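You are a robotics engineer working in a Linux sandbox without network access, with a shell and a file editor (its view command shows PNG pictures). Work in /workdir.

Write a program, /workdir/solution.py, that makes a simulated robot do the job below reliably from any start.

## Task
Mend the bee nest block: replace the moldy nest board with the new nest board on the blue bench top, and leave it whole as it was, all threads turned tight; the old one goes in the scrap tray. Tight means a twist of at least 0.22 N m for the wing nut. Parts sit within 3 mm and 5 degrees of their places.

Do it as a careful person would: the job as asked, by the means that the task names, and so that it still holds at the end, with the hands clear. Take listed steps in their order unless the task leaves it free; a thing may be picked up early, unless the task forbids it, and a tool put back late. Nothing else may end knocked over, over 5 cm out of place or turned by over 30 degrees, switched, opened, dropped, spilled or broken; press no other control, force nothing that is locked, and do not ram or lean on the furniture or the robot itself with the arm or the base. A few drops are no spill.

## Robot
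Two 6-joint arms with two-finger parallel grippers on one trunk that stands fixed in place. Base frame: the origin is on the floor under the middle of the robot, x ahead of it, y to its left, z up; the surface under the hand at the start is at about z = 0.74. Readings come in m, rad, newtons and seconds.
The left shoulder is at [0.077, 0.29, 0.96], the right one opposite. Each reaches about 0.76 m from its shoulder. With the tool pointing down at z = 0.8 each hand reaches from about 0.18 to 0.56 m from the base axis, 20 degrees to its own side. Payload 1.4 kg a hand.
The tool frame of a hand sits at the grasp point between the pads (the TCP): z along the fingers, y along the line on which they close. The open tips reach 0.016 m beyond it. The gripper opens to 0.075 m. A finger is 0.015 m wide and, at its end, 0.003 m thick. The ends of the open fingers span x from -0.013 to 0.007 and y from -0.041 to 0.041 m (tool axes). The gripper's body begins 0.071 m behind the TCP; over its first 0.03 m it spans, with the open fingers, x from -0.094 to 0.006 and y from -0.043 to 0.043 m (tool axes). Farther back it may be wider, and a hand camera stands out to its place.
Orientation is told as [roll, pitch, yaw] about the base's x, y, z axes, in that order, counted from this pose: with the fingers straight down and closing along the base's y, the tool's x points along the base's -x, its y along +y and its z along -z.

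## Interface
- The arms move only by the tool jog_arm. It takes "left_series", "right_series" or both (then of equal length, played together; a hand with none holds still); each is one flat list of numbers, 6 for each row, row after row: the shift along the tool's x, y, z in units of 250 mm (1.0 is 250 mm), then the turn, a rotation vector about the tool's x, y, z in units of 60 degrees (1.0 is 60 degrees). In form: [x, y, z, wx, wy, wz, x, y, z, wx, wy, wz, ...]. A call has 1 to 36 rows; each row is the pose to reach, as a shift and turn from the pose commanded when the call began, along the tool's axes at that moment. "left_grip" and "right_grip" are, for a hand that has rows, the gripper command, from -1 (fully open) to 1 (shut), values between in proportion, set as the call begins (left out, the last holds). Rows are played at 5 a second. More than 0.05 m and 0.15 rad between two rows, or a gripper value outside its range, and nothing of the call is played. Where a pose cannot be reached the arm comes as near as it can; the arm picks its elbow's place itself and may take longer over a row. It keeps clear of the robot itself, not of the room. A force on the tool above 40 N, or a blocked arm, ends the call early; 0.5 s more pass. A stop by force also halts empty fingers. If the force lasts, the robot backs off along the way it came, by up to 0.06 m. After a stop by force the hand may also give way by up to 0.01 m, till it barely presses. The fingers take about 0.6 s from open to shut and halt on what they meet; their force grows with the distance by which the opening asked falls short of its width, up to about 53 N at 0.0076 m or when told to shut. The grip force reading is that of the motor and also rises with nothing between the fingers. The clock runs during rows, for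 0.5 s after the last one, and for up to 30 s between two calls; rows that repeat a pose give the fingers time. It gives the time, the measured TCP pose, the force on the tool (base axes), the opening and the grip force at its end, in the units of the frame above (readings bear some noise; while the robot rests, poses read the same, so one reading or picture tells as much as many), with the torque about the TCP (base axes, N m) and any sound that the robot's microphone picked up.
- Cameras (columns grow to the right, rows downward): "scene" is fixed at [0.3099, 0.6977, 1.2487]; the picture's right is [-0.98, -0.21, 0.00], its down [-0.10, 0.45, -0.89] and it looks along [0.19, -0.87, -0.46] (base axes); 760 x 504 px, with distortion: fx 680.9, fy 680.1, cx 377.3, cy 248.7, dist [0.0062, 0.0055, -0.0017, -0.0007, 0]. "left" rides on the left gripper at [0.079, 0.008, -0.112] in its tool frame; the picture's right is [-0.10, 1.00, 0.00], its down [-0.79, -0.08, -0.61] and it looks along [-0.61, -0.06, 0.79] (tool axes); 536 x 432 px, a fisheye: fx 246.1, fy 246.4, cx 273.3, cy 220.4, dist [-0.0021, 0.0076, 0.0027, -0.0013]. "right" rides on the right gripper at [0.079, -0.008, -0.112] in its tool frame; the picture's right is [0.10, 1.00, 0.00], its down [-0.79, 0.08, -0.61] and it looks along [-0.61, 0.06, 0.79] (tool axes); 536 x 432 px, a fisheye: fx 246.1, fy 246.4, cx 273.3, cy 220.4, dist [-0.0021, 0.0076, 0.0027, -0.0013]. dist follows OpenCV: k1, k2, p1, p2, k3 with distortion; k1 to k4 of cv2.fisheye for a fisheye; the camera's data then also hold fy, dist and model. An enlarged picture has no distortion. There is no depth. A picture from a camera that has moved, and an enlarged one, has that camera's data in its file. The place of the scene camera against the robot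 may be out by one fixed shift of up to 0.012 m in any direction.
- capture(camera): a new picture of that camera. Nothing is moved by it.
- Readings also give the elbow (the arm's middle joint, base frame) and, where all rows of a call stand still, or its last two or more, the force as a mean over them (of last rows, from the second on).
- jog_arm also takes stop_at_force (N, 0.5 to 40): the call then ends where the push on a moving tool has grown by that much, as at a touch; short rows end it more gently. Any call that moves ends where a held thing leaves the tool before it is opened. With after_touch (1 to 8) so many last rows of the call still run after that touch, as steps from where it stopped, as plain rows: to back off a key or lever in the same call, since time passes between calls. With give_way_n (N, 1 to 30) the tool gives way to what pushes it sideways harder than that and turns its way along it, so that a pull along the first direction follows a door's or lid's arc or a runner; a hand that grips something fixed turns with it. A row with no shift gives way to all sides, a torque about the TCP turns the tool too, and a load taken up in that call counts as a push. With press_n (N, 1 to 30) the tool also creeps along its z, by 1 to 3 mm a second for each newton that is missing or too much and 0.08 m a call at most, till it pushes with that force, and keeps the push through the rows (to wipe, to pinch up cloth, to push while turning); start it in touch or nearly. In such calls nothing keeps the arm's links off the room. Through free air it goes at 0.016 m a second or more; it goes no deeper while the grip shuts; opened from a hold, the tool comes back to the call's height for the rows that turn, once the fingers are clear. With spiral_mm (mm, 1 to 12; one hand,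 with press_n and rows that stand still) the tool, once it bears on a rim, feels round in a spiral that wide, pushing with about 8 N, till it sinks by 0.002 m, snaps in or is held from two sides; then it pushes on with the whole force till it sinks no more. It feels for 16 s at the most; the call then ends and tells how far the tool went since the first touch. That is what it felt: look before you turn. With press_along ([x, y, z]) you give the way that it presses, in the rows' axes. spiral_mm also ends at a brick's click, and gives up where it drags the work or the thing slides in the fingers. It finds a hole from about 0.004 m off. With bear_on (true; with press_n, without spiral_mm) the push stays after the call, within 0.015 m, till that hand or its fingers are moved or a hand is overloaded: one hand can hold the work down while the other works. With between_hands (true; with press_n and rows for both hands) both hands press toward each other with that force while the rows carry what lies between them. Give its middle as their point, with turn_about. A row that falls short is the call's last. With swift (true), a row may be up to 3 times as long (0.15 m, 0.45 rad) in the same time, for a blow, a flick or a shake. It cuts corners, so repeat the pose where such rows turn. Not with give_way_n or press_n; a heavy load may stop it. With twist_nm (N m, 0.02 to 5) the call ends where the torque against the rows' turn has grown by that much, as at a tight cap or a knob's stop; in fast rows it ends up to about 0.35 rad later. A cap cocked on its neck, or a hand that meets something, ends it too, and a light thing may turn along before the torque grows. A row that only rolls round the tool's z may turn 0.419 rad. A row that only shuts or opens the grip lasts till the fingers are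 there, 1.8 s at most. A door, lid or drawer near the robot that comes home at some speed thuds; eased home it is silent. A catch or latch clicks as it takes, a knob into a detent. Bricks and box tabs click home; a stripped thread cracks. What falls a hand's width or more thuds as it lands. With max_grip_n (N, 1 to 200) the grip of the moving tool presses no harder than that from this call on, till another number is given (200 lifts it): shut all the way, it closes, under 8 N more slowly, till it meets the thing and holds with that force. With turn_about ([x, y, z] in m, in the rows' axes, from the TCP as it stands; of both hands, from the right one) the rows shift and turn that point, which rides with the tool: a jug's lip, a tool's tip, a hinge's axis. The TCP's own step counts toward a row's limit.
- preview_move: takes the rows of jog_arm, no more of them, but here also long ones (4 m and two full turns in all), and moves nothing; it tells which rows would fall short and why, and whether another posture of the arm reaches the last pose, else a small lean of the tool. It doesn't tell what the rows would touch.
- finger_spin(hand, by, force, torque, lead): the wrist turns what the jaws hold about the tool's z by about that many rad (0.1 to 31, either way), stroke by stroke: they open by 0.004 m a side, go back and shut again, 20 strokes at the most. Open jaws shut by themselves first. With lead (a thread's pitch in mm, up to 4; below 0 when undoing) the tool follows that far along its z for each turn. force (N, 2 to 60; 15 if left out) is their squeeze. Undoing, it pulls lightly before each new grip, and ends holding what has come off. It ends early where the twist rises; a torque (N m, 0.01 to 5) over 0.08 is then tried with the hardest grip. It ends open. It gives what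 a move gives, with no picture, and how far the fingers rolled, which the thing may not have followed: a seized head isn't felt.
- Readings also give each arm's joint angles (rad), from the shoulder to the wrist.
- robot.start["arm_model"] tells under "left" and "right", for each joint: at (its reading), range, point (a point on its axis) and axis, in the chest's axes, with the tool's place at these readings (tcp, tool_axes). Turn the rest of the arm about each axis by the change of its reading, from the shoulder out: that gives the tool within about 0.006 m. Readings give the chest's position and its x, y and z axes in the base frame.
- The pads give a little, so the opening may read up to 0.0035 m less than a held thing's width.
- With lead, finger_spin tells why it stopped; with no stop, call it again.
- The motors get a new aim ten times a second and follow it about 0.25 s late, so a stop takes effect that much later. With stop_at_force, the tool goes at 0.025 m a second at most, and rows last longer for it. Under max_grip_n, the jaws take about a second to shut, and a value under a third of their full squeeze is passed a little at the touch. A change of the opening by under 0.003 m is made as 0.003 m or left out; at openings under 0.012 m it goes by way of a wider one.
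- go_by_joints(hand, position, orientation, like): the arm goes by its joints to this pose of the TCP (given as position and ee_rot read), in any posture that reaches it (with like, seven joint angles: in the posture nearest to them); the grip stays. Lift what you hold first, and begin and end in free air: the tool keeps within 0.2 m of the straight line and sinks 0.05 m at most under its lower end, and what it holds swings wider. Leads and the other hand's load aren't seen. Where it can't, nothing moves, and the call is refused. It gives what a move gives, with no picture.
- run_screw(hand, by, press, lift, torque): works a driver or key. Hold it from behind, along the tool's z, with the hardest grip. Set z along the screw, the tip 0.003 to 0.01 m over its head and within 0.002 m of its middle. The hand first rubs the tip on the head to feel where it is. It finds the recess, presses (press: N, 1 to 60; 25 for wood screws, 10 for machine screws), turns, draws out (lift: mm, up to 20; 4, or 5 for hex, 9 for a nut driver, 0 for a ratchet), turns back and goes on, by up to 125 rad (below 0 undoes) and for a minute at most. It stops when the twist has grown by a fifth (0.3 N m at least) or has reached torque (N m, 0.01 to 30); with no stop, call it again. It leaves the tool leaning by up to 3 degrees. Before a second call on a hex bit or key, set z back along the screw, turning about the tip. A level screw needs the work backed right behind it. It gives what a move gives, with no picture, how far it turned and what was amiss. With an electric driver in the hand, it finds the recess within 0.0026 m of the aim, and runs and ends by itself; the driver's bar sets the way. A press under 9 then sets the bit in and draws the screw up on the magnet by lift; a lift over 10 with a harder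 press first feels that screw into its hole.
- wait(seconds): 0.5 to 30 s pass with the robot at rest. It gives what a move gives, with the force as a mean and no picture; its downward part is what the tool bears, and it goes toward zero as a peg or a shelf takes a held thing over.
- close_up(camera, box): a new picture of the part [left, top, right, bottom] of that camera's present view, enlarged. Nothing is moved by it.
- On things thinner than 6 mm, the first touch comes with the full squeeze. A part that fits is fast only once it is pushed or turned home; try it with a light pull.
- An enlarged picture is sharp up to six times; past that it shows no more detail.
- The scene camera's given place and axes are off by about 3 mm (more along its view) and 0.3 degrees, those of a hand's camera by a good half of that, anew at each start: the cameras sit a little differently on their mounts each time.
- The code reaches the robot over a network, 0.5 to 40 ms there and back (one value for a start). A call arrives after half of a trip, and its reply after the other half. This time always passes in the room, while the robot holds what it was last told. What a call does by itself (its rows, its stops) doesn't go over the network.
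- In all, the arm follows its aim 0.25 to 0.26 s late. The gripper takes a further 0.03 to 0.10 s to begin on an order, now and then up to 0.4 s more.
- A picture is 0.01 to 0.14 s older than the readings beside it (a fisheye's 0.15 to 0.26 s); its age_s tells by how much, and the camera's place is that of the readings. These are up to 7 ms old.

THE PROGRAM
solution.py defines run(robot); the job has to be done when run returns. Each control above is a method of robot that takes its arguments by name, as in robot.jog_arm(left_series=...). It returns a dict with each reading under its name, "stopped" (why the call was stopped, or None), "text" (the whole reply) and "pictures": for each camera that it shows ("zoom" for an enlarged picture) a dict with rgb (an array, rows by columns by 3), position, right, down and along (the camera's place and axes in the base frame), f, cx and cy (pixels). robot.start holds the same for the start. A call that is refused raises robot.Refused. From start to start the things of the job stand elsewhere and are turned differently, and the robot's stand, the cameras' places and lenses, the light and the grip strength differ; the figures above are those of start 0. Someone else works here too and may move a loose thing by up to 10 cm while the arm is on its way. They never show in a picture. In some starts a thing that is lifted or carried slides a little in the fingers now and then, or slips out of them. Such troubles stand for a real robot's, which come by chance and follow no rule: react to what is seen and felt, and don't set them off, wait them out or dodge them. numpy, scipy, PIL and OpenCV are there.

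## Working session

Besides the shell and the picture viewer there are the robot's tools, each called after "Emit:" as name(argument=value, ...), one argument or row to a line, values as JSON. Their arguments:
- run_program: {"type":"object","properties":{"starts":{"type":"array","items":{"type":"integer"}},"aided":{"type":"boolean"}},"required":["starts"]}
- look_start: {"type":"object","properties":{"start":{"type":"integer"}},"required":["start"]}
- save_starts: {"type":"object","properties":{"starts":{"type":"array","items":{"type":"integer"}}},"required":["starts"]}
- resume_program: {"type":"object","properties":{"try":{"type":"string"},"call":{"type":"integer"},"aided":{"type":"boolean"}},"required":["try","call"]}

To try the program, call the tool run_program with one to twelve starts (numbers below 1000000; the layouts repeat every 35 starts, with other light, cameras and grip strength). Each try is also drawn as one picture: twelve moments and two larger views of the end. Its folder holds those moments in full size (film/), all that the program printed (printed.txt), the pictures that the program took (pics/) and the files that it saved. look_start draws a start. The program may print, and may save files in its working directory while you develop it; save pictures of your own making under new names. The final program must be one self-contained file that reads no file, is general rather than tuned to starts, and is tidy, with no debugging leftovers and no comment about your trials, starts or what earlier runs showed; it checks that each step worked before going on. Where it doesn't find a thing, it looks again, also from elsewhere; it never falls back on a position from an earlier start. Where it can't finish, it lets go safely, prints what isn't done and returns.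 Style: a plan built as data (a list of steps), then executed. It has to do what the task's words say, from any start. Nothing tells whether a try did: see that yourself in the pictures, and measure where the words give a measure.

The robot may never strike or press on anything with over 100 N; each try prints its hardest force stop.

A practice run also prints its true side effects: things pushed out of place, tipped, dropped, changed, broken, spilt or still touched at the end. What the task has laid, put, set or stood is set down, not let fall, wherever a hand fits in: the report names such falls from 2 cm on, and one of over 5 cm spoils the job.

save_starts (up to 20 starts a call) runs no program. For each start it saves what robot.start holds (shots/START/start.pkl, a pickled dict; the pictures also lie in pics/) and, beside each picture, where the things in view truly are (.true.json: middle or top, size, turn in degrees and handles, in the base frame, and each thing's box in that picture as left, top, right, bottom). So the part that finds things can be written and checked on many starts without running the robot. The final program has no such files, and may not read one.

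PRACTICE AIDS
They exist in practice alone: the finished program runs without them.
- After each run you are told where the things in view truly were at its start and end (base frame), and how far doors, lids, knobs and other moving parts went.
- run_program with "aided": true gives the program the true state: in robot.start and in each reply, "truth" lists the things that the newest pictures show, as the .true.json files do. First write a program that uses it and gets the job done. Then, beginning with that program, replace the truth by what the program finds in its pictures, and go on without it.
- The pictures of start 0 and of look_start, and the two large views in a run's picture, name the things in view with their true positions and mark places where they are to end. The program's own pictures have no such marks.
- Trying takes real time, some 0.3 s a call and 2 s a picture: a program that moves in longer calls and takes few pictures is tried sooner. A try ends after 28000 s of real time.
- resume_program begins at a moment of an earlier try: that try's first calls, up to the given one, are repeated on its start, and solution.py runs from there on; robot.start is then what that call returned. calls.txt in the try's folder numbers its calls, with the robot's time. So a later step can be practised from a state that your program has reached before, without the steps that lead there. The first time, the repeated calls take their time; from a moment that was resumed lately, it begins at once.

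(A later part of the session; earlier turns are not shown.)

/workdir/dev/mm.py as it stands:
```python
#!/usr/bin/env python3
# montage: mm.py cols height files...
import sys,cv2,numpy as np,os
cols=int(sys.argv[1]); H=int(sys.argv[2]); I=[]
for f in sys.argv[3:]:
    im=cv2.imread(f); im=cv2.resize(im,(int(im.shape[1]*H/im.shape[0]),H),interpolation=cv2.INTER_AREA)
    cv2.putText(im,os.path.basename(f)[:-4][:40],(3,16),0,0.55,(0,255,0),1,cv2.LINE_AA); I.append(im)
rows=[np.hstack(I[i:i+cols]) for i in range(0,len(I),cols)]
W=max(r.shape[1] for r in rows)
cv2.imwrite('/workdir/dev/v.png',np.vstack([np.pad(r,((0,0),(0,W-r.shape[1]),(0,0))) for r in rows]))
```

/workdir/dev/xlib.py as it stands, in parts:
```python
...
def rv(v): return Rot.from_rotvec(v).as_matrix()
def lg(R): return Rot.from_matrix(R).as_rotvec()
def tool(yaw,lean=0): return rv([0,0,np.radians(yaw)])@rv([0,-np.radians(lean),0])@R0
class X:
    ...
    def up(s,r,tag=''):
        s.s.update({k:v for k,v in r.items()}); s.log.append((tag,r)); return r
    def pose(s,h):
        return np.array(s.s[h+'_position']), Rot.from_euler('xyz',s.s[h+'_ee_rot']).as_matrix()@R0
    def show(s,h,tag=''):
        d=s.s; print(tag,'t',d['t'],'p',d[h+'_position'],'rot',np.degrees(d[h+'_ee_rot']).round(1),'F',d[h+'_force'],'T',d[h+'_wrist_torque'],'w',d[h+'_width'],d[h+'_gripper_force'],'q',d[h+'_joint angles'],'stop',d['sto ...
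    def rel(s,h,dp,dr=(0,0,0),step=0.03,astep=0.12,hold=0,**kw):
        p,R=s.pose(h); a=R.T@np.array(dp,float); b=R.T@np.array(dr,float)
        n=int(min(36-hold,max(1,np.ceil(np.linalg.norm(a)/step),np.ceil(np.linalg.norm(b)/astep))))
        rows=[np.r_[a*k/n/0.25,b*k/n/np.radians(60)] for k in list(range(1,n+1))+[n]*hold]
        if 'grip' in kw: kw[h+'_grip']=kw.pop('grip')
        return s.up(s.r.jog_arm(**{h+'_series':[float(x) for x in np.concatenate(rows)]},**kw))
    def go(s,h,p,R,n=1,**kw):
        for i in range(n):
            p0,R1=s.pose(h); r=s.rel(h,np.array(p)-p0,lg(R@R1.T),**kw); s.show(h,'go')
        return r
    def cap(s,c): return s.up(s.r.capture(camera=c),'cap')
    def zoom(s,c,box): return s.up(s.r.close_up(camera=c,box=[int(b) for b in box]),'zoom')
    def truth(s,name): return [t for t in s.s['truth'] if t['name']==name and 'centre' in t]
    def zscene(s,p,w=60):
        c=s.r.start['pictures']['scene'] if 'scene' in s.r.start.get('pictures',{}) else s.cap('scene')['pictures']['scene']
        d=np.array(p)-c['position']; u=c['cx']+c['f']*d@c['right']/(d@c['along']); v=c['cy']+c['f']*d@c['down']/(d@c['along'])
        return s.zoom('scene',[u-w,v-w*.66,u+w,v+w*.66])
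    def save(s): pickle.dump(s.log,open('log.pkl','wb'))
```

Emit:
resume_program(
  try="007_start21",
  call=58,
  aided=true,
)

```text
start 21: the program ran to its end; ended at 147 s after 13 calls; force stops 0; side effects: nest nut is still touched; picture: runs/008_start21/film.png
truly, at the start (base frame, m): nest board middle [0.355, 0.085, 0.769], turned -30.0 degrees; nest board middle [0.355, 0.085, 0.784], turned -30.0 degrees; nest board middle [0.348, 0.283, 0.747], turned -56.0 degrees; nest board middle [0.355, 0.085, 0.814], turned -30.0 degrees; nest board middle [0.355, 0.085, 0.829], turned -30.0 degrees; roof board middle [0.355, 0.085, 0.845], turned -30.0 degrees; wing nut middle [0.326, 0.035, 0.862], turned -30.0 degrees; wing nut middle [0.384, 0.135, 0.862], turned -30.0 degrees; moldy nest board middle [0.355, 0.085, 0.799], turned -30.0 degrees; scrap tray top [0.456, -0.143, 0.744], turned -89.0 degrees; nest block foot middle [0.355, 0.085, 0.804], turned -30.0 degrees; scrap tray middle [0.456, -0.143, 0.751], turned -89.0 degrees; escape cone middle [0.22, -0.35, 0.766], turned -90.0 degrees; short batten middle [0.407, -0.377, 0.749], turned 0.0 degrees; escape cone middle [0.22, -0.42, 0.766], turned -90.0 degrees; leaflet middle [0.695, 0.115, 0.873], turned -85.0 degrees
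truly, at the end (base frame, m): nest board middle [0.346, 0.081, 0.769], turned -25.0 degrees; nest board middle [0.346, 0.081, 0.784], turned -25.0 degrees; nest board middle [0.348, 0.283, 0.747], turned -56.0 degrees; nest board middle [0.346, 0.081, 0.814], turned -25.0 degrees; nest board middle [0.346, 0.081, 0.829], turned -25.0 degrees; roof board middle [0.346, 0.081, 0.845], turned -25.0 degrees; wing nut middle [0.322, 0.028, 0.862], turned -25.0 degrees; wing nut middle [0.372, 0.131, 0.888], turned 12.0 degrees; moldy nest board middle [0.346, 0.081, 0.799], turned -25.0 degrees; scrap tray top [0.456, -0.143, 0.744], turned -89.0 degrees; nest block foot middle [0.346, 0.081, 0.804], turned -25.0 degrees; leaflet middle [0.695, 0.115, 0.873], turned -85.0 degrees; scrap tray middle [0.456, -0.143, 0.751], turned -89.0 degrees; escape cone middle [0.22, -0.35, 0.766], turned -90.0 degrees; short batten middle [0.407, -0.377, 0.749], turned 0.0 degrees; escape cone middle [0.22, -0.42, 0.766], turned -90.0 degrees
   TRUE [([0.322, 0.028, 0.862], -25.0, 0), ([0.37, 0.133, 0.868], 11.0, 1), ([0.346, 0.081, 0.804], -25.0, 0)]
up t 141.6 p [0.3704, 0.1305, 0.8797] rot [ 1.6 -0.3 25.9] F [1.0, -0.2, -0.4] T [0.0, -0.04, -0.01] w 0.0123 12.3 q [0.415, 0.489, 0.0, 1.616, 1.056, 1.593, 0.867] stop None
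   TRUE [([0.322, 0.028, 0.862], -25.0, 0), ([0.37, 0.133, 0.869], 11.0, 1), ([0.346, 0.081, 0.804], -25.0, 0)]
up t 142.3 p [0.3704, 0.1304, 0.8815] rot [ 1.4 -0.3 26. ] F [1.5, 0.6, -0.5] T [0.05, -0.03, -0.05] w 0.0123 11.9 q [0.415, 0.483, 0.0, 1.616, 1.058, 1.592, 0.867] stop None
   TRUE [([0.322, 0.028, 0.862], -25.0, 0), ([0.37, 0.133, 0.871], 11.0, 1), ([0.346, 0.081, 0.804], -25.0, 0)]
up t 143.1 p [0.3702, 0.1304, 0.8831] rot [ 1.4 -0.3 26. ] F [-0.7, 0.6, -2.2] T [0.05, -0.05, -0.02] w 0.0123 12.1 q [0.415, 0.48, 0.0, 1.614, 1.063, 1.592, 0.869] stop None
   TRUE [([0.322, 0.028, 0.862], -25.0, 0), ([0.37, 0.133, 0.872], 11.0, 1), ([0.346, 0.081, 0.804], -25.0, 0)]
up t 143.8 p [0.3697, 0.1298, 0.8868] rot [ 1.5 -0.3 26. ] F [0.5, 1.1, -2.4] T [-0.01, -0.02, -0.03] w 0.0123 12.7 q [0.417, 0.476, 0.0, 1.604, 1.077, 1.592, 0.871] stop None
   TRUE [([0.322, 0.028, 0.862], -25.0, 0), ([0.37, 0.133, 0.876], 11.0, 1), ([0.346, 0.081, 0.804], -25.0, 0)]
up t 144.5 p [0.3713, 0.1292, 0.8901] rot [ 1.3 -0.4 26.1] F [-0.2, 0.2, -1.3] T [0.03, -0.02, -0.03] w 0.0123 12.7 q [0.417, 0.476, 0.0, 1.592, 1.087, 1.592, 0.873] stop None
   TRUE [([0.322, 0.028, 0.862], -25.0, 0), ([0.371, 0.132, 0.879], 11.0, 1), ([0.346, 0.081, 0.804], -25.0, 0)]
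up t 145.2 p [0.3718, 0.1283, 0.8934] rot [ 1.1 -0.6 26.1] F [1.5, -0.9, -0.8] T [0.03, -0.03, -0.04] w 0.0123 12.2 q [0.417, 0.471, 0.0, 1.583, 1.094, 1.59, 0.874] stop None
   TRUE [([0.322, 0.028, 0.862], -25.0, 0), ([0.373, 0.131, 0.882], 12.0, 1), ([0.346, 0.081, 0.804], -25.0, 0)]
up t 145.9 p [0.3718, 0.129, 0.896] rot [ 1.1 -0.5 26.3] F [-0.1, -0.5, -1.6] T [0.02, -0.05, -0.01] w 0.0123 12.3 q [0.415, 0.469, 0.0, 1.576, 1.105, 1.59, 0.874] stop None
   TRUE [([0.322, 0.028, 0.862], -25.0, 0), ([0.372, 0.131, 0.885], 12.0, 1), ([0.346, 0.081, 0.804], -25.0, 0)]
up t 146.6 p [0.3719, 0.1287, 0.8994] rot [ 1.1 -0.6 26.3] F [1.1, 0.7, -0.7] T [0.05, -0.05, -0.03] w 0.0123 12.3 q [0.417, 0.466, 0.0, 1.569, 1.115, 1.59, 0.876] stop None
   TRUE [([0.322, 0.028, 0.862], -25.0, 0), ([0.372, 0.131, 0.888], 12.0, 1), ([0.346, 0.081, 0.804], -25.0, 0)]
```

```bash
cd /workdir; dev/mm.py 3 400 $(ls runs/007_start21/pics/*zoom.png | sed -n '6,8p') $(ls runs/008_start21/pics/*zoom.png | tail -3)
```

```text
(no output)
```

View /workdir/dev/v.png

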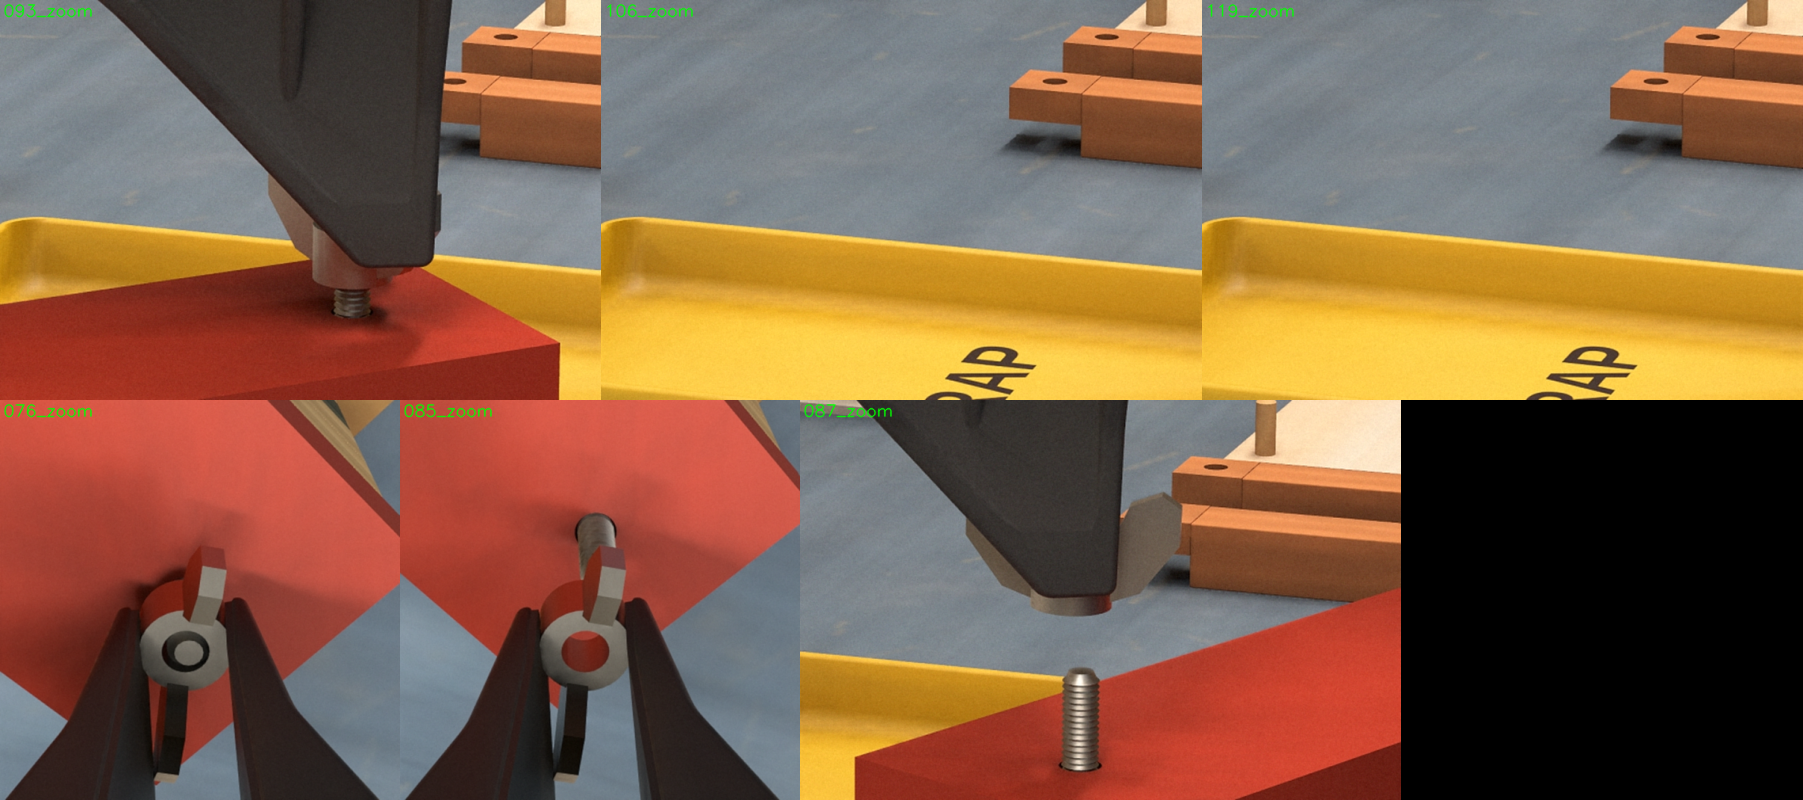

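```bash
cd /workdir; cat >> dev/xlib.py <<'E'
def gv(w): return 1-2*w/0.075
def roll(x,h,ang,dz=0,lead=0,step=0.3,**kw):
    n=int(np.ceil(abs(ang)/step)); rows=[np.zeros(6)]*lead+[np.array([0,0,-dz*k/n/0.25,0,0,-ang*k/n/np.radians(60)]) for k in range(1,n+1)]
    if 'grip' in kw: kw[h+'_grip']=kw.pop('grip')
    return x.up(x.r.jog_arm(**{h+'_series':[float(v) for v in np.concatenate(rows)]},**kw))
def tr(x):
    n=x.truth('wing nut'); f=x.truth('nest block foot')
    print('   TRUE',[(t['centre'],t['yaw'],t['tilt']) for t in n+f])
def orbit(phi,rho=0.0105):
    u=np.array([np.cos(phi),np.sin(phi)])
    return rho*u+np.array([0.0065,0.0035])*np.tanh(3*u)-[0.0005,0]
E
cat > dev/e5.py <<'E'
def nut(x): return [t for t in x.truth('wing nut') if t['centre'][1]>0.085][0]
def run(robot):
    x=X(robot); h='left'
    x.cap('scene'); tr(x)
    p0,R=x.pose(h)
    x.rel(h,[0,0,0.008]); x.show(h,'up'); tr(x)
    x.rel(h,[0,0,-0.008]); x.show(h,'dn'); tr(x)
    x.rel(h,[0,0,-0.003]); x.show(h,'dn'); tr(x)
    x.rel(h,[0,0,0],grip=gv(0.03)); x.show(h,'open'); tr(x)
    x.rel(h,[0,0,0.025]); x.show(h,'up'); tr(x)
    t=nut(x); c=np.array(t['centre'])+[0,-0.002,0]
    R=tool(t['yaw']); phi=np.pi/2
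    x.go(h,c+R@np.r_[orbit(phi),0]+[0,0,0.03],R,1,grip=1)
    x.go(h,c+R@np.r_[orbit(phi),0]+[0,0,0.012],R,2); tr(x)
    x.zoom(h,[210,130,340,260])
    for laps,n in ((0.5,6),(0.5,6),(0.5,6),(0.5,6),(1,12),(1,10),(1,12)):
        rows=[np.r_[(orbit(phi+2*np.pi*laps*k/n)-orbit(phi))/0.25,0.001*laps*k/n/0.25,0,0,0] for k in range(1,n+1)]
        phi+=2*np.pi*laps
        x.up(robot.jog_arm(left_series=[float(v) for v in np.concatenate(rows)])); x.show(h,'orbit'); tr(x)
    x.zoom(h,[210,130,340,260]); x.zscene(c,40)
    x.save()
E
cat dev/xlib.py dev/e5.py > solution.py
```

```text
(no output)
```

Emit:
resume_program(
  try="007_start21",
  call=58,
  aided=true,
)

```text
start 21: the program ran to its end; ended at 162 s after 20 calls; force stops 0; side effects: nest roof is still touched; picture: runs/009_start21/film.png
truly, at the start (base frame, m): nest board middle [0.355, 0.085, 0.769], turned -30.0 degrees; nest board middle [0.355, 0.085, 0.784], turned -30.0 degrees; nest board middle [0.348, 0.283, 0.747], turned -56.0 degrees; nest board middle [0.355, 0.085, 0.814], turned -30.0 degrees; nest board middle [0.355, 0.085, 0.829], turned -30.0 degrees; roof board middle [0.355, 0.085, 0.845], turned -30.0 degrees; wing nut middle [0.326, 0.035, 0.862], turned -30.0 degrees; wing nut middle [0.384, 0.135, 0.862], turned -30.0 degrees; moldy nest board middle [0.355, 0.085, 0.799], turned -30.0 degrees; scrap tray top [0.456, -0.143, 0.744], turned -89.0 degrees; nest block foot middle [0.355, 0.085, 0.804], turned -30.0 degrees; scrap tray middle [0.456, -0.143, 0.751], turned -89.0 degrees; escape cone middle [0.22, -0.35, 0.766], turned -90.0 degrees; short batten middle [0.407, -0.377, 0.749], turned 0.0 degrees; escape cone middle [0.22, -0.42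, 0.766], turned -90.0 degrees; leaflet middle [0.695, 0.115, 0.873], turned -85.0 degrees
truly, at the end (base frame, m): nest board middle [0.319, 0.091, 0.769], turned -11.0 degrees; nest board middle [0.319, 0.091, 0.784], turned -11.0 degrees; nest board middle [0.348, 0.283, 0.747], turned -56.0 degrees; nest board middle [0.319, 0.091, 0.814], turned -11.0 degrees; nest board middle [0.319, 0.091, 0.829], turned -11.0 degrees; roof board middle [0.318, 0.091, 0.845], turned -11.0 degrees; wing nut middle [0.307, 0.034, 0.862], turned -11.0 degrees; wing nut middle [0.33, 0.148, 0.868], turned -51.0 degrees; moldy nest board middle [0.319, 0.091, 0.799], turned -11.0 degrees; scrap tray top [0.456, -0.143, 0.744], turned -89.0 degrees; nest block foot middle [0.319, 0.091, 0.804], turned -11.0 degrees; leaflet middle [0.695, 0.115, 0.873], turned -85.0 degrees; scrap tray middle [0.456, -0.143, 0.751], turned -89.0 degrees; escape cone middle [0.22, -0.35, 0.766], turned -90.0 degrees; short batten middle [0.407, -0.377, 0.749], turned 0.0 degrees; escape cone middle [0.22, -0.42, 0.766], turned -90.0 degrees
67, 0.607] stop None
go t 146.5 p [0.3701, 0.143, 0.8903] rot [-1.2 -1.2 10.9] F [-0.1, -0.7, 1.2] T [0.11, 0.04, 0.08] w 0.0007 0.1 q [0.396, 0.443, 0.0, 1.637, 1.033, 1.564, 0.585] stop None
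go t 147.2 p [0.3665, 0.1447, 0.8779] rot [-0.1  0.3 10.8] F [0.0, -0.6, 1.0] T [0.02, 0.05, -0.02] w 0.0007 0.2 q [0.396, 0.471, 0.0, 1.651, 1.023, 1.566, 0.585] stop None
   TRUE [([0.322, 0.028, 0.862], -25.0, 0), ([0.37, 0.133, 0.868], 11.0, 0), ([0.346, 0.08, 0.804], -25.0, 0)]
orbit t 149.0 p [0.3818, 0.1261, 0.8741] rot [ 0.5 -1.  11.1] F [5.4, 1.0, 2.5] T [-0.06, 0.07, -0.06] w 0.0003 0.0 q [0.433, 0.543, 0.0, 1.553, 1.037, 1.587, 0.627] stop None
   TRUE [([0.322, 0.028, 0.862], -25.0, 0), ([0.37, 0.133, 0.868], -56.0, 0), ([0.346, 0.08, 0.804], -25.0, 0)]
orbit t 150.7 p [0.3642, 0.1481, 0.8708] rot [ 0.9  0.1 10.8] F [-2.8, 0.1, -0.7] T [0.07, -0.06, 0.07] w 0.0007 0.1 q [0.398, 0.475, 0.0, 1.676, 1.002, 1.583, 0.586] stop None
   TRUE [([0.315, 0.027, 0.862], -20.0, 0), ([0.355, 0.136, 0.868], -54.0, 0), ([0.335, 0.081, 0.804], -20.0, 0)]
orbit t 152.4 p [0.3756, 0.1227, 0.8702] rot [ 0.9  0.2 10.9] F [3.2, -0.9, 1.1] T [0.05, -0.05, -0.03] w 0.0007 0.2 q [0.445, 0.552, 0.0, 1.559, 1.042, 1.581, 0.634] stop None
   TRUE [([0.315, 0.027, 0.862], -20.0, 0), ([0.355, 0.136, 0.868], -54.0, 0), ([0.335, 0.081, 0.804], -20.0, 0)]
orbit t 154.1 p [0.3643, 0.1466, 0.872] rot [ 0.5  0.4 10.8] F [-3.7, 0.1, -0.5] T [0.0, -0.05, 0.06] w 0.0007 0.1 q [0.398, 0.476, 0.0, 1.67, 1.007, 1.574, 0.585] stop None
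   TRUE [([0.313, 0.029, 0.862], -18.0, 0), ([0.349, 0.14, 0.868], -57.0, 0), ([0.331, 0.085, 0.804], -18.0, 0)]
orbit t 157.0 p [0.3632, 0.1455, 0.8707] rot [ 0.   0.8 10.9] F [-3.4, 1.5, -0.2] T [-0.06, -0.07, 0.04] w 0.0007 0.0 q [0.396, 0.476, 0.0, 1.674, 1.002, 1.564, 0.585] stop None
   TRUE [([0.313, 0.029, 0.862], -18.0, 0), ([0.348, 0.14, 0.868], -57.0, 0), ([0.33, 0.085, 0.804], -18.0, 0)]
orbit t 159.5 p [0.3635, 0.1466, 0.8695] rot [ 0.3  0.7 10.8] F [-4.1, 1.1, -1.0] T [0.01, 0.03, 0.01] w 0.0007 0.1 q [0.396, 0.478, 0.0, 1.677, 0.998, 1.569, 0.585] stop None
   TRUE [([0.312, 0.03, 0.862], -17.0, 0), ([0.346, 0.14, 0.868], -57.0, 0), ([0.329, 0.085, 0.804], -17.0, 0)]
orbit t 162.4 p [0.3662, 0.1455, 0.869] rot [ 0.   0.2 10.9] F [-3.4, 1.6, -0.1] T [-0.06, -0.04, 0.09] w 0.0007 0.1 q [0.396, 0.48, 0.0, 1.676, 0.99, 1.569, 0.585] stop None
   TRUE [([0.307, 0.034, 0.862], -11.0, 0), ([0.33, 0.148, 0.868], -51.0, 0), ([0.319, 0.091, 0.804], -11.0, 0)]
```

```bash
cd /workdir; cut -c1-200 runs/009_start21/printed.txt | sed -e 's/ q \[.*\] stop/ stop/' | head -20
```

```text
   TRUE [([0.322, 0.028, 0.862], -25.0, 0), ([0.37, 0.133, 0.868], 11.0, 1), ([0.346, 0.081, 0.804], -25.0, 0)]
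up t 141.6 p [0.3702, 0.1306, 0.8827] rot [ 1.4 -0.3 26. ] F [-0.6, 0.0, -1.7] T [0.03, -0.08, -0.01] w 0.0123 12.4 stop None
   TRUE [([0.322, 0.028, 0.862], -25.0, 0), ([0.37, 0.133, 0.871], 11.0, 1), ([0.346, 0.081, 0.804], -25.0, 0)]
dn t 142.3 p [0.3706, 0.1301, 0.8809] rot [ 1.3 -0.5 26. ] F [2.6, -1.0, 0.1] T [0.02, 0.06, -0.04] w 0.0123 12.2 stop None
   TRUE [([0.322, 0.028, 0.862], -25.0, 0), ([0.37, 0.133, 0.87], 11.0, 1), ([0.346, 0.08, 0.804], -25.0, 0)]
dn t 143.1 p [0.3708, 0.1303, 0.8798] rot [ 1.2 -0.6 26.1] F [1.2, -0.1, 0.7] T [0.02, 0.01, -0.04] w 0.0123 11.7 stop None
   TRUE [([0.322, 0.028, 0.862], -25.0, 0), ([0.37, 0.133, 0.869], 11.0, 1), ([0.346, 0.08, 0.804], -25.0, 0)]
open t 144.0 p [0.3719, 0.1287, 0.8799] rot [ 0.7 -0.5 26. ] F [0.2, 0.7, -0.5] T [0.09, 0.04, -0.03] w 0.0301 0.1 stop None
   TRUE [([0.322, 0.028, 0.862], -25.0, 0), ([0.37, 0.133, 0.868], 11.0, 0), ([0.346, 0.08, 0.804], -25.0, 0)]
up t 144.7 p [0.3715, 0.1281, 0.8963] rot [ 1.2 -0.1 26. ] F [1.2, -0.2, -1.3] T [0.06, -0.03, -0.07] w 0.0301 0.2 stop None
   TRUE [([0.322, 0.028, 0.862], -25.0, 0), ([0.37, 0.133, 0.868], 11.0, 0), ([0.346, 0.08, 0.804], -25.0, 0)]
go t 145.8 p [0.3691, 0.1413, 0.9032] rot [-0.5 -0.4 11.9] F [4.1, -2.5, 0.7] T [0.03, 0.07, 0.02] w 0.015 0.0 stop None
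go t 146.5 p [0.3701, 0.143, 0.8903] rot [-1.2 -1.2 10.9] F [-0.1, -0.7, 1.2] T [0.11, 0.04, 0.08] w 0.0007 0.1 stop None
go t 147.2 p [0.3665, 0.1447, 0.8779] rot [-0.1  0.3 10.8] F [0.0, -0.6, 1.0] T [0.02, 0.05, -0.02] w 0.0007 0.2 stop None
   TRUE [([0.322, 0.028, 0.862], -25.0, 0), ([0.37, 0.133, 0.868], 11.0, 0), ([0.346, 0.08, 0.804], -25.0, 0)]
orbit t 149.0 p [0.3818, 0.1261, 0.8741] rot [ 0.5 -1.  11.1] F [5.4, 1.0, 2.5] T [-0.06, 0.07, -0.06] w 0.0003 0.0 stop None
   TRUE [([0.322, 0.028, 0.862], -25.0, 0), ([0.37, 0.133, 0.868], -56.0, 0), ([0.346, 0.08, 0.804], -25.0, 0)]
orbit t 150.7 p [0.3642, 0.1481, 0.8708] rot [ 0.9  0.1 10.8] F [-2.8, 0.1, -0.7] T [0.07, -0.06, 0.07] w 0.0007 0.1 stop None
   TRUE [([0.315, 0.027, 0.862], -20.0, 0), ([0.355, 0.136, 0.868], -54.0, 0), ([0.335, 0.081, 0.804], -20.0, 0)]
orbit t 152.4 p [0.3756, 0.1227, 0.8702] rot [ 0.9  0.2 10.9] F [3.2, -0.9, 1.1] T [0.05, -0.05, -0.03] w 0.0007 0.2 stop None
```

```bash
cd /workdir; cat > dev/e6.py <<'E'
def run(robot):
    import time
    x=X(robot); h='left'
    c=np.array(x.truth('roof board')[0]['centre'])
    print(robot.preview_move(left_series=[0,0,0,0,0,0])['text'])
    print(robot.preview_move(left_series=[-2,0,0,0,0,0])['text'])
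    P=np.array([c[0]-0.01,c[1],0.93]); R=tool(60)
    r=x.up(robot.go_by_joints(hand=h,position=[float(v) for v in P],orientation=[0,0,np.radians(60)]),('cmd',P,R)); print(r['text'])
    st={'P':P,'R':R}
    def to(p,R1,hold=1,step=0.03):
        P,R=st['P'],st['R']; a=R.T@(p-P); b=lg(R.T@R1)
        n=int(min(34,max(1,np.ceil(np.linalg.norm(a)/step),np.ceil(np.linalg.norm(b)/0.14))))
        rows=[np.r_[a*k/n/0.25,b*k/n/np.radians(60)] for k in list(range(1,n+1))+[n]*hold]
        x.up(robot.jog_arm(**{h+'_series':[float(v) for v in np.concatenate(rows)]}),('cmd',p,R1)); st['P'],st['R']=p,R1
    rng=np.random.default_rng(1)
    def shot():
        x.zoom(h,[150,40,390,280])
    shot(); x.cap(h)
    for k in range(10):
        to(P+rng.normal(0,0.012,3)*[1,1,0.5],rv(rng.normal(0,0.03,3))@R); shot()
    for k in range(12):
        to(st['P']+rng.normal(0,0.003,3),rv(rng.normal(0,0.01,3))@st['R'])
    x.up(robot.wait(seconds=2),('cmd',st['P'],st['R']))
    for yaw,lean in((60,15),(30,0),(-30,0),(-75,0),(-120,0),(-120,15),(-30,0)):
        to(P+[-0.01,0.01,0],tool(yaw,lean)); shot()
    x.cap(h)
    b=[t for t in x.truth('nest board') if t['centre'][2]<0.75][0]; yb=(b['yaw']+90+120)%180-120
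    to(np.r_[b['centre'][:2],0.92],tool(yb,10)); x.cap(h)
    to(np.r_[b['centre'][:2],0.82],tool(yb,10)); shot();x.cap(h)
    to(np.r_[b['centre'][:2],0.79],tool(yb,10)); shot()
    x.save()
E
cat dev/xlib.py dev/e6.py > solution.py
```

```text
(no output)
```

Emit:
run_program(
  starts=[1,8,9,34],
  aided=true,
)

```text
start 1: the program ran to its end; ended at 44 s after 60 calls; force stops 0; side effects: none; picture: runs/010_start1/film.png
truly, at the start (base frame, m): nest board middle [0.405, 0.085, 0.769], turned -30.0 degrees; nest board middle [0.405, 0.085, 0.784], turned -30.0 degrees; nest board middle [0.375, 0.272, 0.747], turned 116.0 degrees; nest board middle [0.405, 0.085, 0.814], turned -30.0 degrees; nest board middle [0.405, 0.085, 0.829], turned -30.0 degrees; roof board middle [0.405, 0.085, 0.845], turned -30.0 degrees; wing nut middle [0.376, 0.035, 0.862], turned -30.0 degrees; wing nut middle [0.434, 0.135, 0.862], turned -30.0 degrees; moldy nest board middle [0.405, 0.085, 0.799], turned -30.0 degrees; scrap tray top [0.394, -0.133, 0.744], turned -94.0 degrees; scrap tray middle [0.394, -0.133, 0.751], turned -94.0 degrees; nest block foot middle [0.405, 0.085, 0.804], turned -30.0 degrees; escape cone middle [0.27, -0.35, 0.766], turned -90.0 degrees; escape cone middle [0.27, -0.42, 0.766], turned -90.0 degrees; short batten middle [0.457, -0.377, 0.749], turned 0.0 degrees; frame feeder middle [0.5, 0.583, 0.795], turned -90.0 degrees
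truly, at the end (base frame, m): nest board middle [0.405, 0.085, 0.769], turned -30.0 degrees; nest board middle [0.405, 0.085, 0.784], turned -30.0 degrees; nest board middle [0.375, 0.272, 0.747], turned 116.0 degrees; nest board middle [0.405, 0.085, 0.814], turned -30.0 degrees; nest board middle [0.405, 0.085, 0.829], turned -30.0 degrees; roof board middle [0.405, 0.085, 0.845], turned -30.0 degrees; wing nut middle [0.376, 0.035, 0.862], turned -30.0 degrees; wing nut middle [0.434, 0.135, 0.862], turned -30.0 degrees; moldy nest board middle [0.405, 0.085, 0.799], turned -30.0 degrees; scrap tray top [0.394, -0.133, 0.744], turned -94.0 degrees; nest block foot middle [0.405, 0.085, 0.804], turned -30.0 degrees; scrap tray middle [0.394, -0.133, 0.751], turned -94.0 degrees; frame feeder middle [0.5, 0.583, 0.795], turned -90.0 degrees; escape cone middle [0.27, -0.35, 0.766], turned -90.0 degrees; leaflet middle [0.735, 0.166, 0.873], turned -81.0 degrees; mini frame middle [0.5, 0.628, 0.795], turned -90.0 degrees
every row is in reach
left hand would fall short: row 1 (row 1: joint 4 at its end (1 is at the shoulder); short by 0.39 m and 0.0 rad; no clear posture reaches the last pose from here)
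t: 1.3
left_position: [0.3911, 0.0866, 0.9329]
left_ee_rot: [0.003, 0.004, 1.042]
left_force: [-1.8, 3.3, -1.0]
left_wrist_torque: [0.0, 0.04, -0.02]
left_width: 0.0749
left_gripper_force: 0.0
left_joint angles: [0.459, 0.487, 0.0, 1.403, 1.253, 1.567, 1.503]
left_elbow: [0.1891, 0.236, 1.193]
right_position: [0.2622, -0.0809, 1.0005]
right_ee_rot: [0.002, -0.01, 0.002]
right_force: [0.4, 0.5, 0.3]
right_wrist_torque: [-0.01, -0.03, -0.01]
right_width: 0.0749
right_gripper_force: 0.1
right_joint angles: [0.731, 0.216, 0.0, 1.503, 1.415, 1.578, 0.728]
right_elbow: [0.1172, -0.249, 1.2179]
chest position: [-0.0002, 0.0, 0.9599]
chest axes: [[1.0, -0.0001, 0.0], [0.0001, 1.0, 0.0], [0.0, 0.0, 1.0]]

start 8: the program ran to its end; ended at 43 s after 60 calls; force stops 0; side effects: none; picture: runs/010_start8/film.png
truly, at the start (base frame, m): nest board middle [0.405, 0.035, 0.769], turned -30.0 degrees; nest board middle [0.405, 0.035, 0.784], turned -30.0 degrees; nest board middle [0.349, 0.294, 0.747], turned 95.0 degrees; nest board middle [0.405, 0.035, 0.814], turned -30.0 degrees; nest board middle [0.405, 0.035, 0.829], turned -30.0 degrees; roof board middle [0.405, 0.035, 0.845], turned -30.0 degrees; wing nut middle [0.376, -0.015, 0.862], turned -30.0 degrees; wing nut middle [0.434, 0.085, 0.862], turned -30.0 degrees; moldy nest board middle [0.405, 0.035, 0.799], turned -30.0 degrees; scrap tray top [0.439, -0.235, 0.744], turned -97.0 degrees; nest block foot middle [0.405, 0.035, 0.804], turned -30.0 degrees; scrap tray middle [0.439, -0.235, 0.751], turned -97.0 degrees; escape cone middle [0.27, -0.4, 0.766], turned -90.0 degrees; short batten middle [0.457, -0.427, 0.749], turned 0.0 degrees; escape cone middle [0.27, -0.47, 0.766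], turned -90.0 degrees; short batten middle [0.457, -0.48, 0.749], turned 0.0 degrees
truly, at the end (base frame, m): nest board middle [0.405, 0.035, 0.769], turned -30.0 degrees; nest board middle [0.405, 0.035, 0.784], turned -30.0 degrees; nest board middle [0.349, 0.294, 0.747], turned 95.0 degrees; nest board middle [0.405, 0.035, 0.814], turned -30.0 degrees; nest board middle [0.405, 0.035, 0.829], turned -30.0 degrees; roof board middle [0.405, 0.035, 0.845], turned -30.0 degrees; wing nut middle [0.376, -0.015, 0.862], turned -30.0 degrees; wing nut middle [0.434, 0.085, 0.862], turned -30.0 degrees; moldy nest board middle [0.405, 0.035, 0.799], turned -30.0 degrees; scrap tray top [0.439, -0.235, 0.744], turned -97.0 degrees; nest block foot middle [0.405, 0.035, 0.804], turned -30.0 degrees; frame feeder middle [0.5, 0.532, 0.795], turned -90.0 degrees; scrap tray middle [0.439, -0.235, 0.751], turned -97.0 degrees; mini frame middle [0.5, 0.577, 0.795], turned -90.0 degrees; escape cone middle [0.27, -0.4, 0.766], turned -90.0 degrees; mini hive roof middle [0.32, 0.65, 0.755], turned -90.0 degrees
every row is in reach
left hand would fall short: row 1 (row 1: joint 4 at its end (1 is at the shoulder); short by 0.411 m and 0.0 rad; no clear posture reaches the last pose from here)
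t: 1.2
left_position: [0.3924, 0.0399, 0.9327]
left_ee_rot: [0.004, 0.005, 1.047]
left_force: [-3.5, 3.1, -1.2]
left_wrist_torque: [0.01, 0.03, 0.01]
left_width: 0.0751
left_gripper_force: 0.0
left_joint angles: [0.559, 0.59, 0.0, 1.246, 1.309, 1.566, 1.606]
left_elbow: [0.202, 0.2119, 1.179]
right_position: [0.3071, -0.1329, 1.0008]
right_ee_rot: [-0.002, -0.007, 0.002]
right_force: [0.8, 0.1, 0.8]
right_wrist_torque: [0.02, 0.0, 0.0]
right_width: 0.0751
right_gripper_force: 0.1
right_joint angles: [0.524, 0.243, 0.0, 1.468, 1.424, 1.576, 0.522]
right_elbow: [0.1321, -0.2581, 1.216]
chest position: [0.0002, 0.0, 0.9601]
chest axes: [[1.0, 0.0, 0.0], [0.0, 1.0, 0.0], [0.0, 0.0, 1.0]]

start 9: the program ran to its end; ended at 43 s after 60 calls; force stops 0; side effects: none; picture: runs/010_start9/film.png
truly, at the start (base frame, m): nest board middle [0.455, 0.085, 0.769], turned -30.0 degrees; nest board middle [0.455, 0.085, 0.784], turned -30.0 degrees; nest board middle [0.486, 0.276, 0.747], turned 116.0 degrees; nest board middle [0.455, 0.085, 0.814], turned -30.0 degrees; nest board middle [0.455, 0.085, 0.829], turned -30.0 degrees; roof board middle [0.455, 0.085, 0.845], turned -30.0 degrees; wing nut middle [0.426, 0.035, 0.862], turned -30.0 degrees; wing nut middle [0.484, 0.135, 0.862], turned -30.0 degrees; moldy nest board middle [0.455, 0.085, 0.799], turned -30.0 degrees; scrap tray top [0.422, -0.178, 0.744], turned -86.0 degrees; nest block foot middle [0.455, 0.085, 0.804], turned -30.0 degrees; scrap tray middle [0.422, -0.178, 0.751], turned -86.0 degrees; escape cone middle [0.32, -0.35, 0.766], turned -90.0 degrees; escape cone middle [0.32, -0.42, 0.766], turned -90.0 degrees
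truly, at the end (base frame, m): nest board middle [0.455, 0.085, 0.769], turned -30.0 degrees; nest board middle [0.455, 0.085, 0.784], turned -30.0 degrees; nest board middle [0.486, 0.276, 0.747], turned 116.0 degrees; nest board middle [0.455, 0.085, 0.814], turned -30.0 degrees; nest board middle [0.455, 0.085, 0.829], turned -30.0 degrees; roof board middle [0.455, 0.085, 0.845], turned -30.0 degrees; wing nut middle [0.426, 0.035, 0.862], turned -30.0 degrees; wing nut middle [0.484, 0.135, 0.862], turned -30.0 degrees; moldy nest board middle [0.455, 0.085, 0.799], turned -30.0 degrees; scrap tray top [0.422, -0.178, 0.744], turned -86.0 degrees; nest block foot middle [0.455, 0.085, 0.804], turned -30.0 degrees; frame feeder middle [0.55, 0.582, 0.795], turned -90.0 degrees; scrap tray middle [0.422, -0.178, 0.751], turned -86.0 degrees; mini frame middle [0.55, 0.627, 0.795], turned -90.0 degrees; escape cone middle [0.32, -0.35, 0.766], turned -90.0 degrees; leaflet middle [0.779, 0.03, 0.873], turned -94.0 degrees
every row is in reach
left hand would fall short: row 1 (row 1: joint 4 at its end (1 is at the shoulder); short by 0.38 m and 0.0 rad; no clear posture reaches the last pose from here)
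t: 1.2
left_position: [0.4414, 0.0851, 0.9318]
left_ee_rot: [0.0, -0.001, 1.037]
left_force: [-0.6, -0.3, -1.1]
left_wrist_torque: [0.04, -0.02, -0.03]
left_width: 0.0751
left_gripper_force: 0.1
left_joint angles: [0.414, 0.695, 0.0, 1.08, 1.368, 1.573, 1.45]
left_elbow: [0.233, 0.2239, 1.1631]
right_position: [0.2586, -0.092, 1.0254]
right_ee_rot: [0.0, -0.009, 0.004]
right_force: [-0.1, -0.4, -0.7]
right_wrist_torque: [0.01, -0.06, 0.0]
right_width: 0.0751
right_gripper_force: 0.2
right_joint angles: [0.712, 0.192, 0.0, 1.433, 1.511, 1.576, 0.709]
right_elbow: [0.1129, -0.254, 1.2189]
chest position: [-0.0002, 0.0001, 0.9599]
chest axes: [[1.0, 0.0, 0.0001], [0.0, 1.0, 0.0], [-0.0001, 0.0, 1.0]]

start 34: the program ran to its end; ended at 43 s after 60 calls; force stops 0; side effects: none; picture: runs/010_start34/film.png
truly, at the start (base frame, m): nest board middle [0.405, 0.035, 0.769], turned -30.0 degrees; nest board middle [0.405, 0.035, 0.784], turned -30.0 degrees; nest board middle [0.37, 0.234, 0.747], turned 103.0 degrees; nest board middle [0.405, 0.035, 0.814], turned -30.0 degrees; nest board middle [0.405, 0.035, 0.829], turned -30.0 degrees; roof board middle [0.405, 0.035, 0.845], turned -30.0 degrees; wing nut middle [0.376, -0.015, 0.862], turned -30.0 degrees; wing nut middle [0.434, 0.085, 0.862], turned -30.0 degrees; moldy nest board middle [0.405, 0.035, 0.799], turned -30.0 degrees; scrap tray top [0.371, -0.246, 0.744], turned -66.0 degrees; nest block foot middle [0.405, 0.035, 0.804], turned -30.0 degrees; scrap tray middle [0.371, -0.246, 0.751], turned -66.0 degrees; escape cone middle [0.27, -0.4, 0.766], turned -90.0 degrees; leaflet middle [0.689, 0.01, 0.873], turned -91.0 degrees
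truly, at the end (base frame, m): nest board middle [0.405, 0.035, 0.769], turned -30.0 degrees; nest board middle [0.405, 0.035, 0.784], turned -30.0 degrees; nest board middle [0.37, 0.234, 0.747], turned 103.0 degrees; nest board middle [0.405, 0.035, 0.814], turned -30.0 degrees; nest board middle [0.405, 0.035, 0.829], turned -30.0 degrees; roof board middle [0.405, 0.035, 0.845], turned -30.0 degrees; wing nut middle [0.376, -0.015, 0.862], turned -30.0 degrees; wing nut middle [0.434, 0.085, 0.862], turned -30.0 degrees; moldy nest board middle [0.405, 0.035, 0.799], turned -30.0 degrees; scrap tray top [0.371, -0.246, 0.744], turned -66.0 degrees; nest block foot middle [0.405, 0.035, 0.804], turned -30.0 degrees; scrap tray middle [0.371, -0.246, 0.751], turned -66.0 degrees; escape cone middle [0.27, -0.4, 0.766], turned -90.0 degrees
every row is in reach
left hand would fall short: row 1 (row 1: joint 4 at its end (1 is at the shoulder); short by 0.411 m and 0.0 rad; no clear posture reaches the last pose from here)
t: 1.2
left_position: [0.3937, 0.0386, 0.9324]
left_ee_rot: [0.0, -0.003, 1.042]
left_force: [-4.1, 3.2, -1.4]
left_wrist_torque: [-0.02, 0.03, -0.05]
left_width: 0.075
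left_gripper_force: 0.1
left_joint angles: [0.562, 0.595, 0.0, 1.239, 1.309, 1.574, 1.604]
left_elbow: [0.2021, 0.2099, 1.1789]
right_position: [0.2555, -0.0996, 1.0273]
right_ee_rot: [-0.002, -0.007, 0.002]
right_force: [0.5, 0.1, 1.0]
right_wrist_torque: [0.01, -0.01, 0.0]
right_width: 0.075
right_gripper_force: 0.2
right_joint angles: [0.7, 0.166, 0.0, 1.456, 1.517, 1.576, 0.698]
right_elbow: [0.1089, -0.259, 1.22]
chest position: [-0.0, -0.0001, 0.9601]
chest axes: [[1.0, 0.0, 0.0], [0.0, 1.0, 0.0], [0.0, 0.0, 1.0]]
```

```bash
cd /workdir; ls -d runs/*; ls -l --time-style=full-iso runs/01*/log.pkl
```

```text
runs/002_start1
runs/004_start12
runs/005_start21
runs/006_start21
runs/007_start21
runs/008_start21
runs/009_start21
runs/010_start1
runs/010_start34
runs/010_start8
runs/010_start9
-rw-r--r-- 1 agent agent 20226417 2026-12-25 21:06:10.675959025 +0000 runs/010_start1/log.pkl
-rw-r--r-- 1 agent agent 20209189 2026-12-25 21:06:11.715959069 +0000 runs/010_start34/log.pkl
-rw-r--r-- 1 agent agent 20226269 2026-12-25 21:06:06.447958847 +0000 runs/010_start8/log.pkl
-rw-r--r-- 1 agent agent 20219357 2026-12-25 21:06:11.255959049 +0000 runs/010_start9/log.pkl
```

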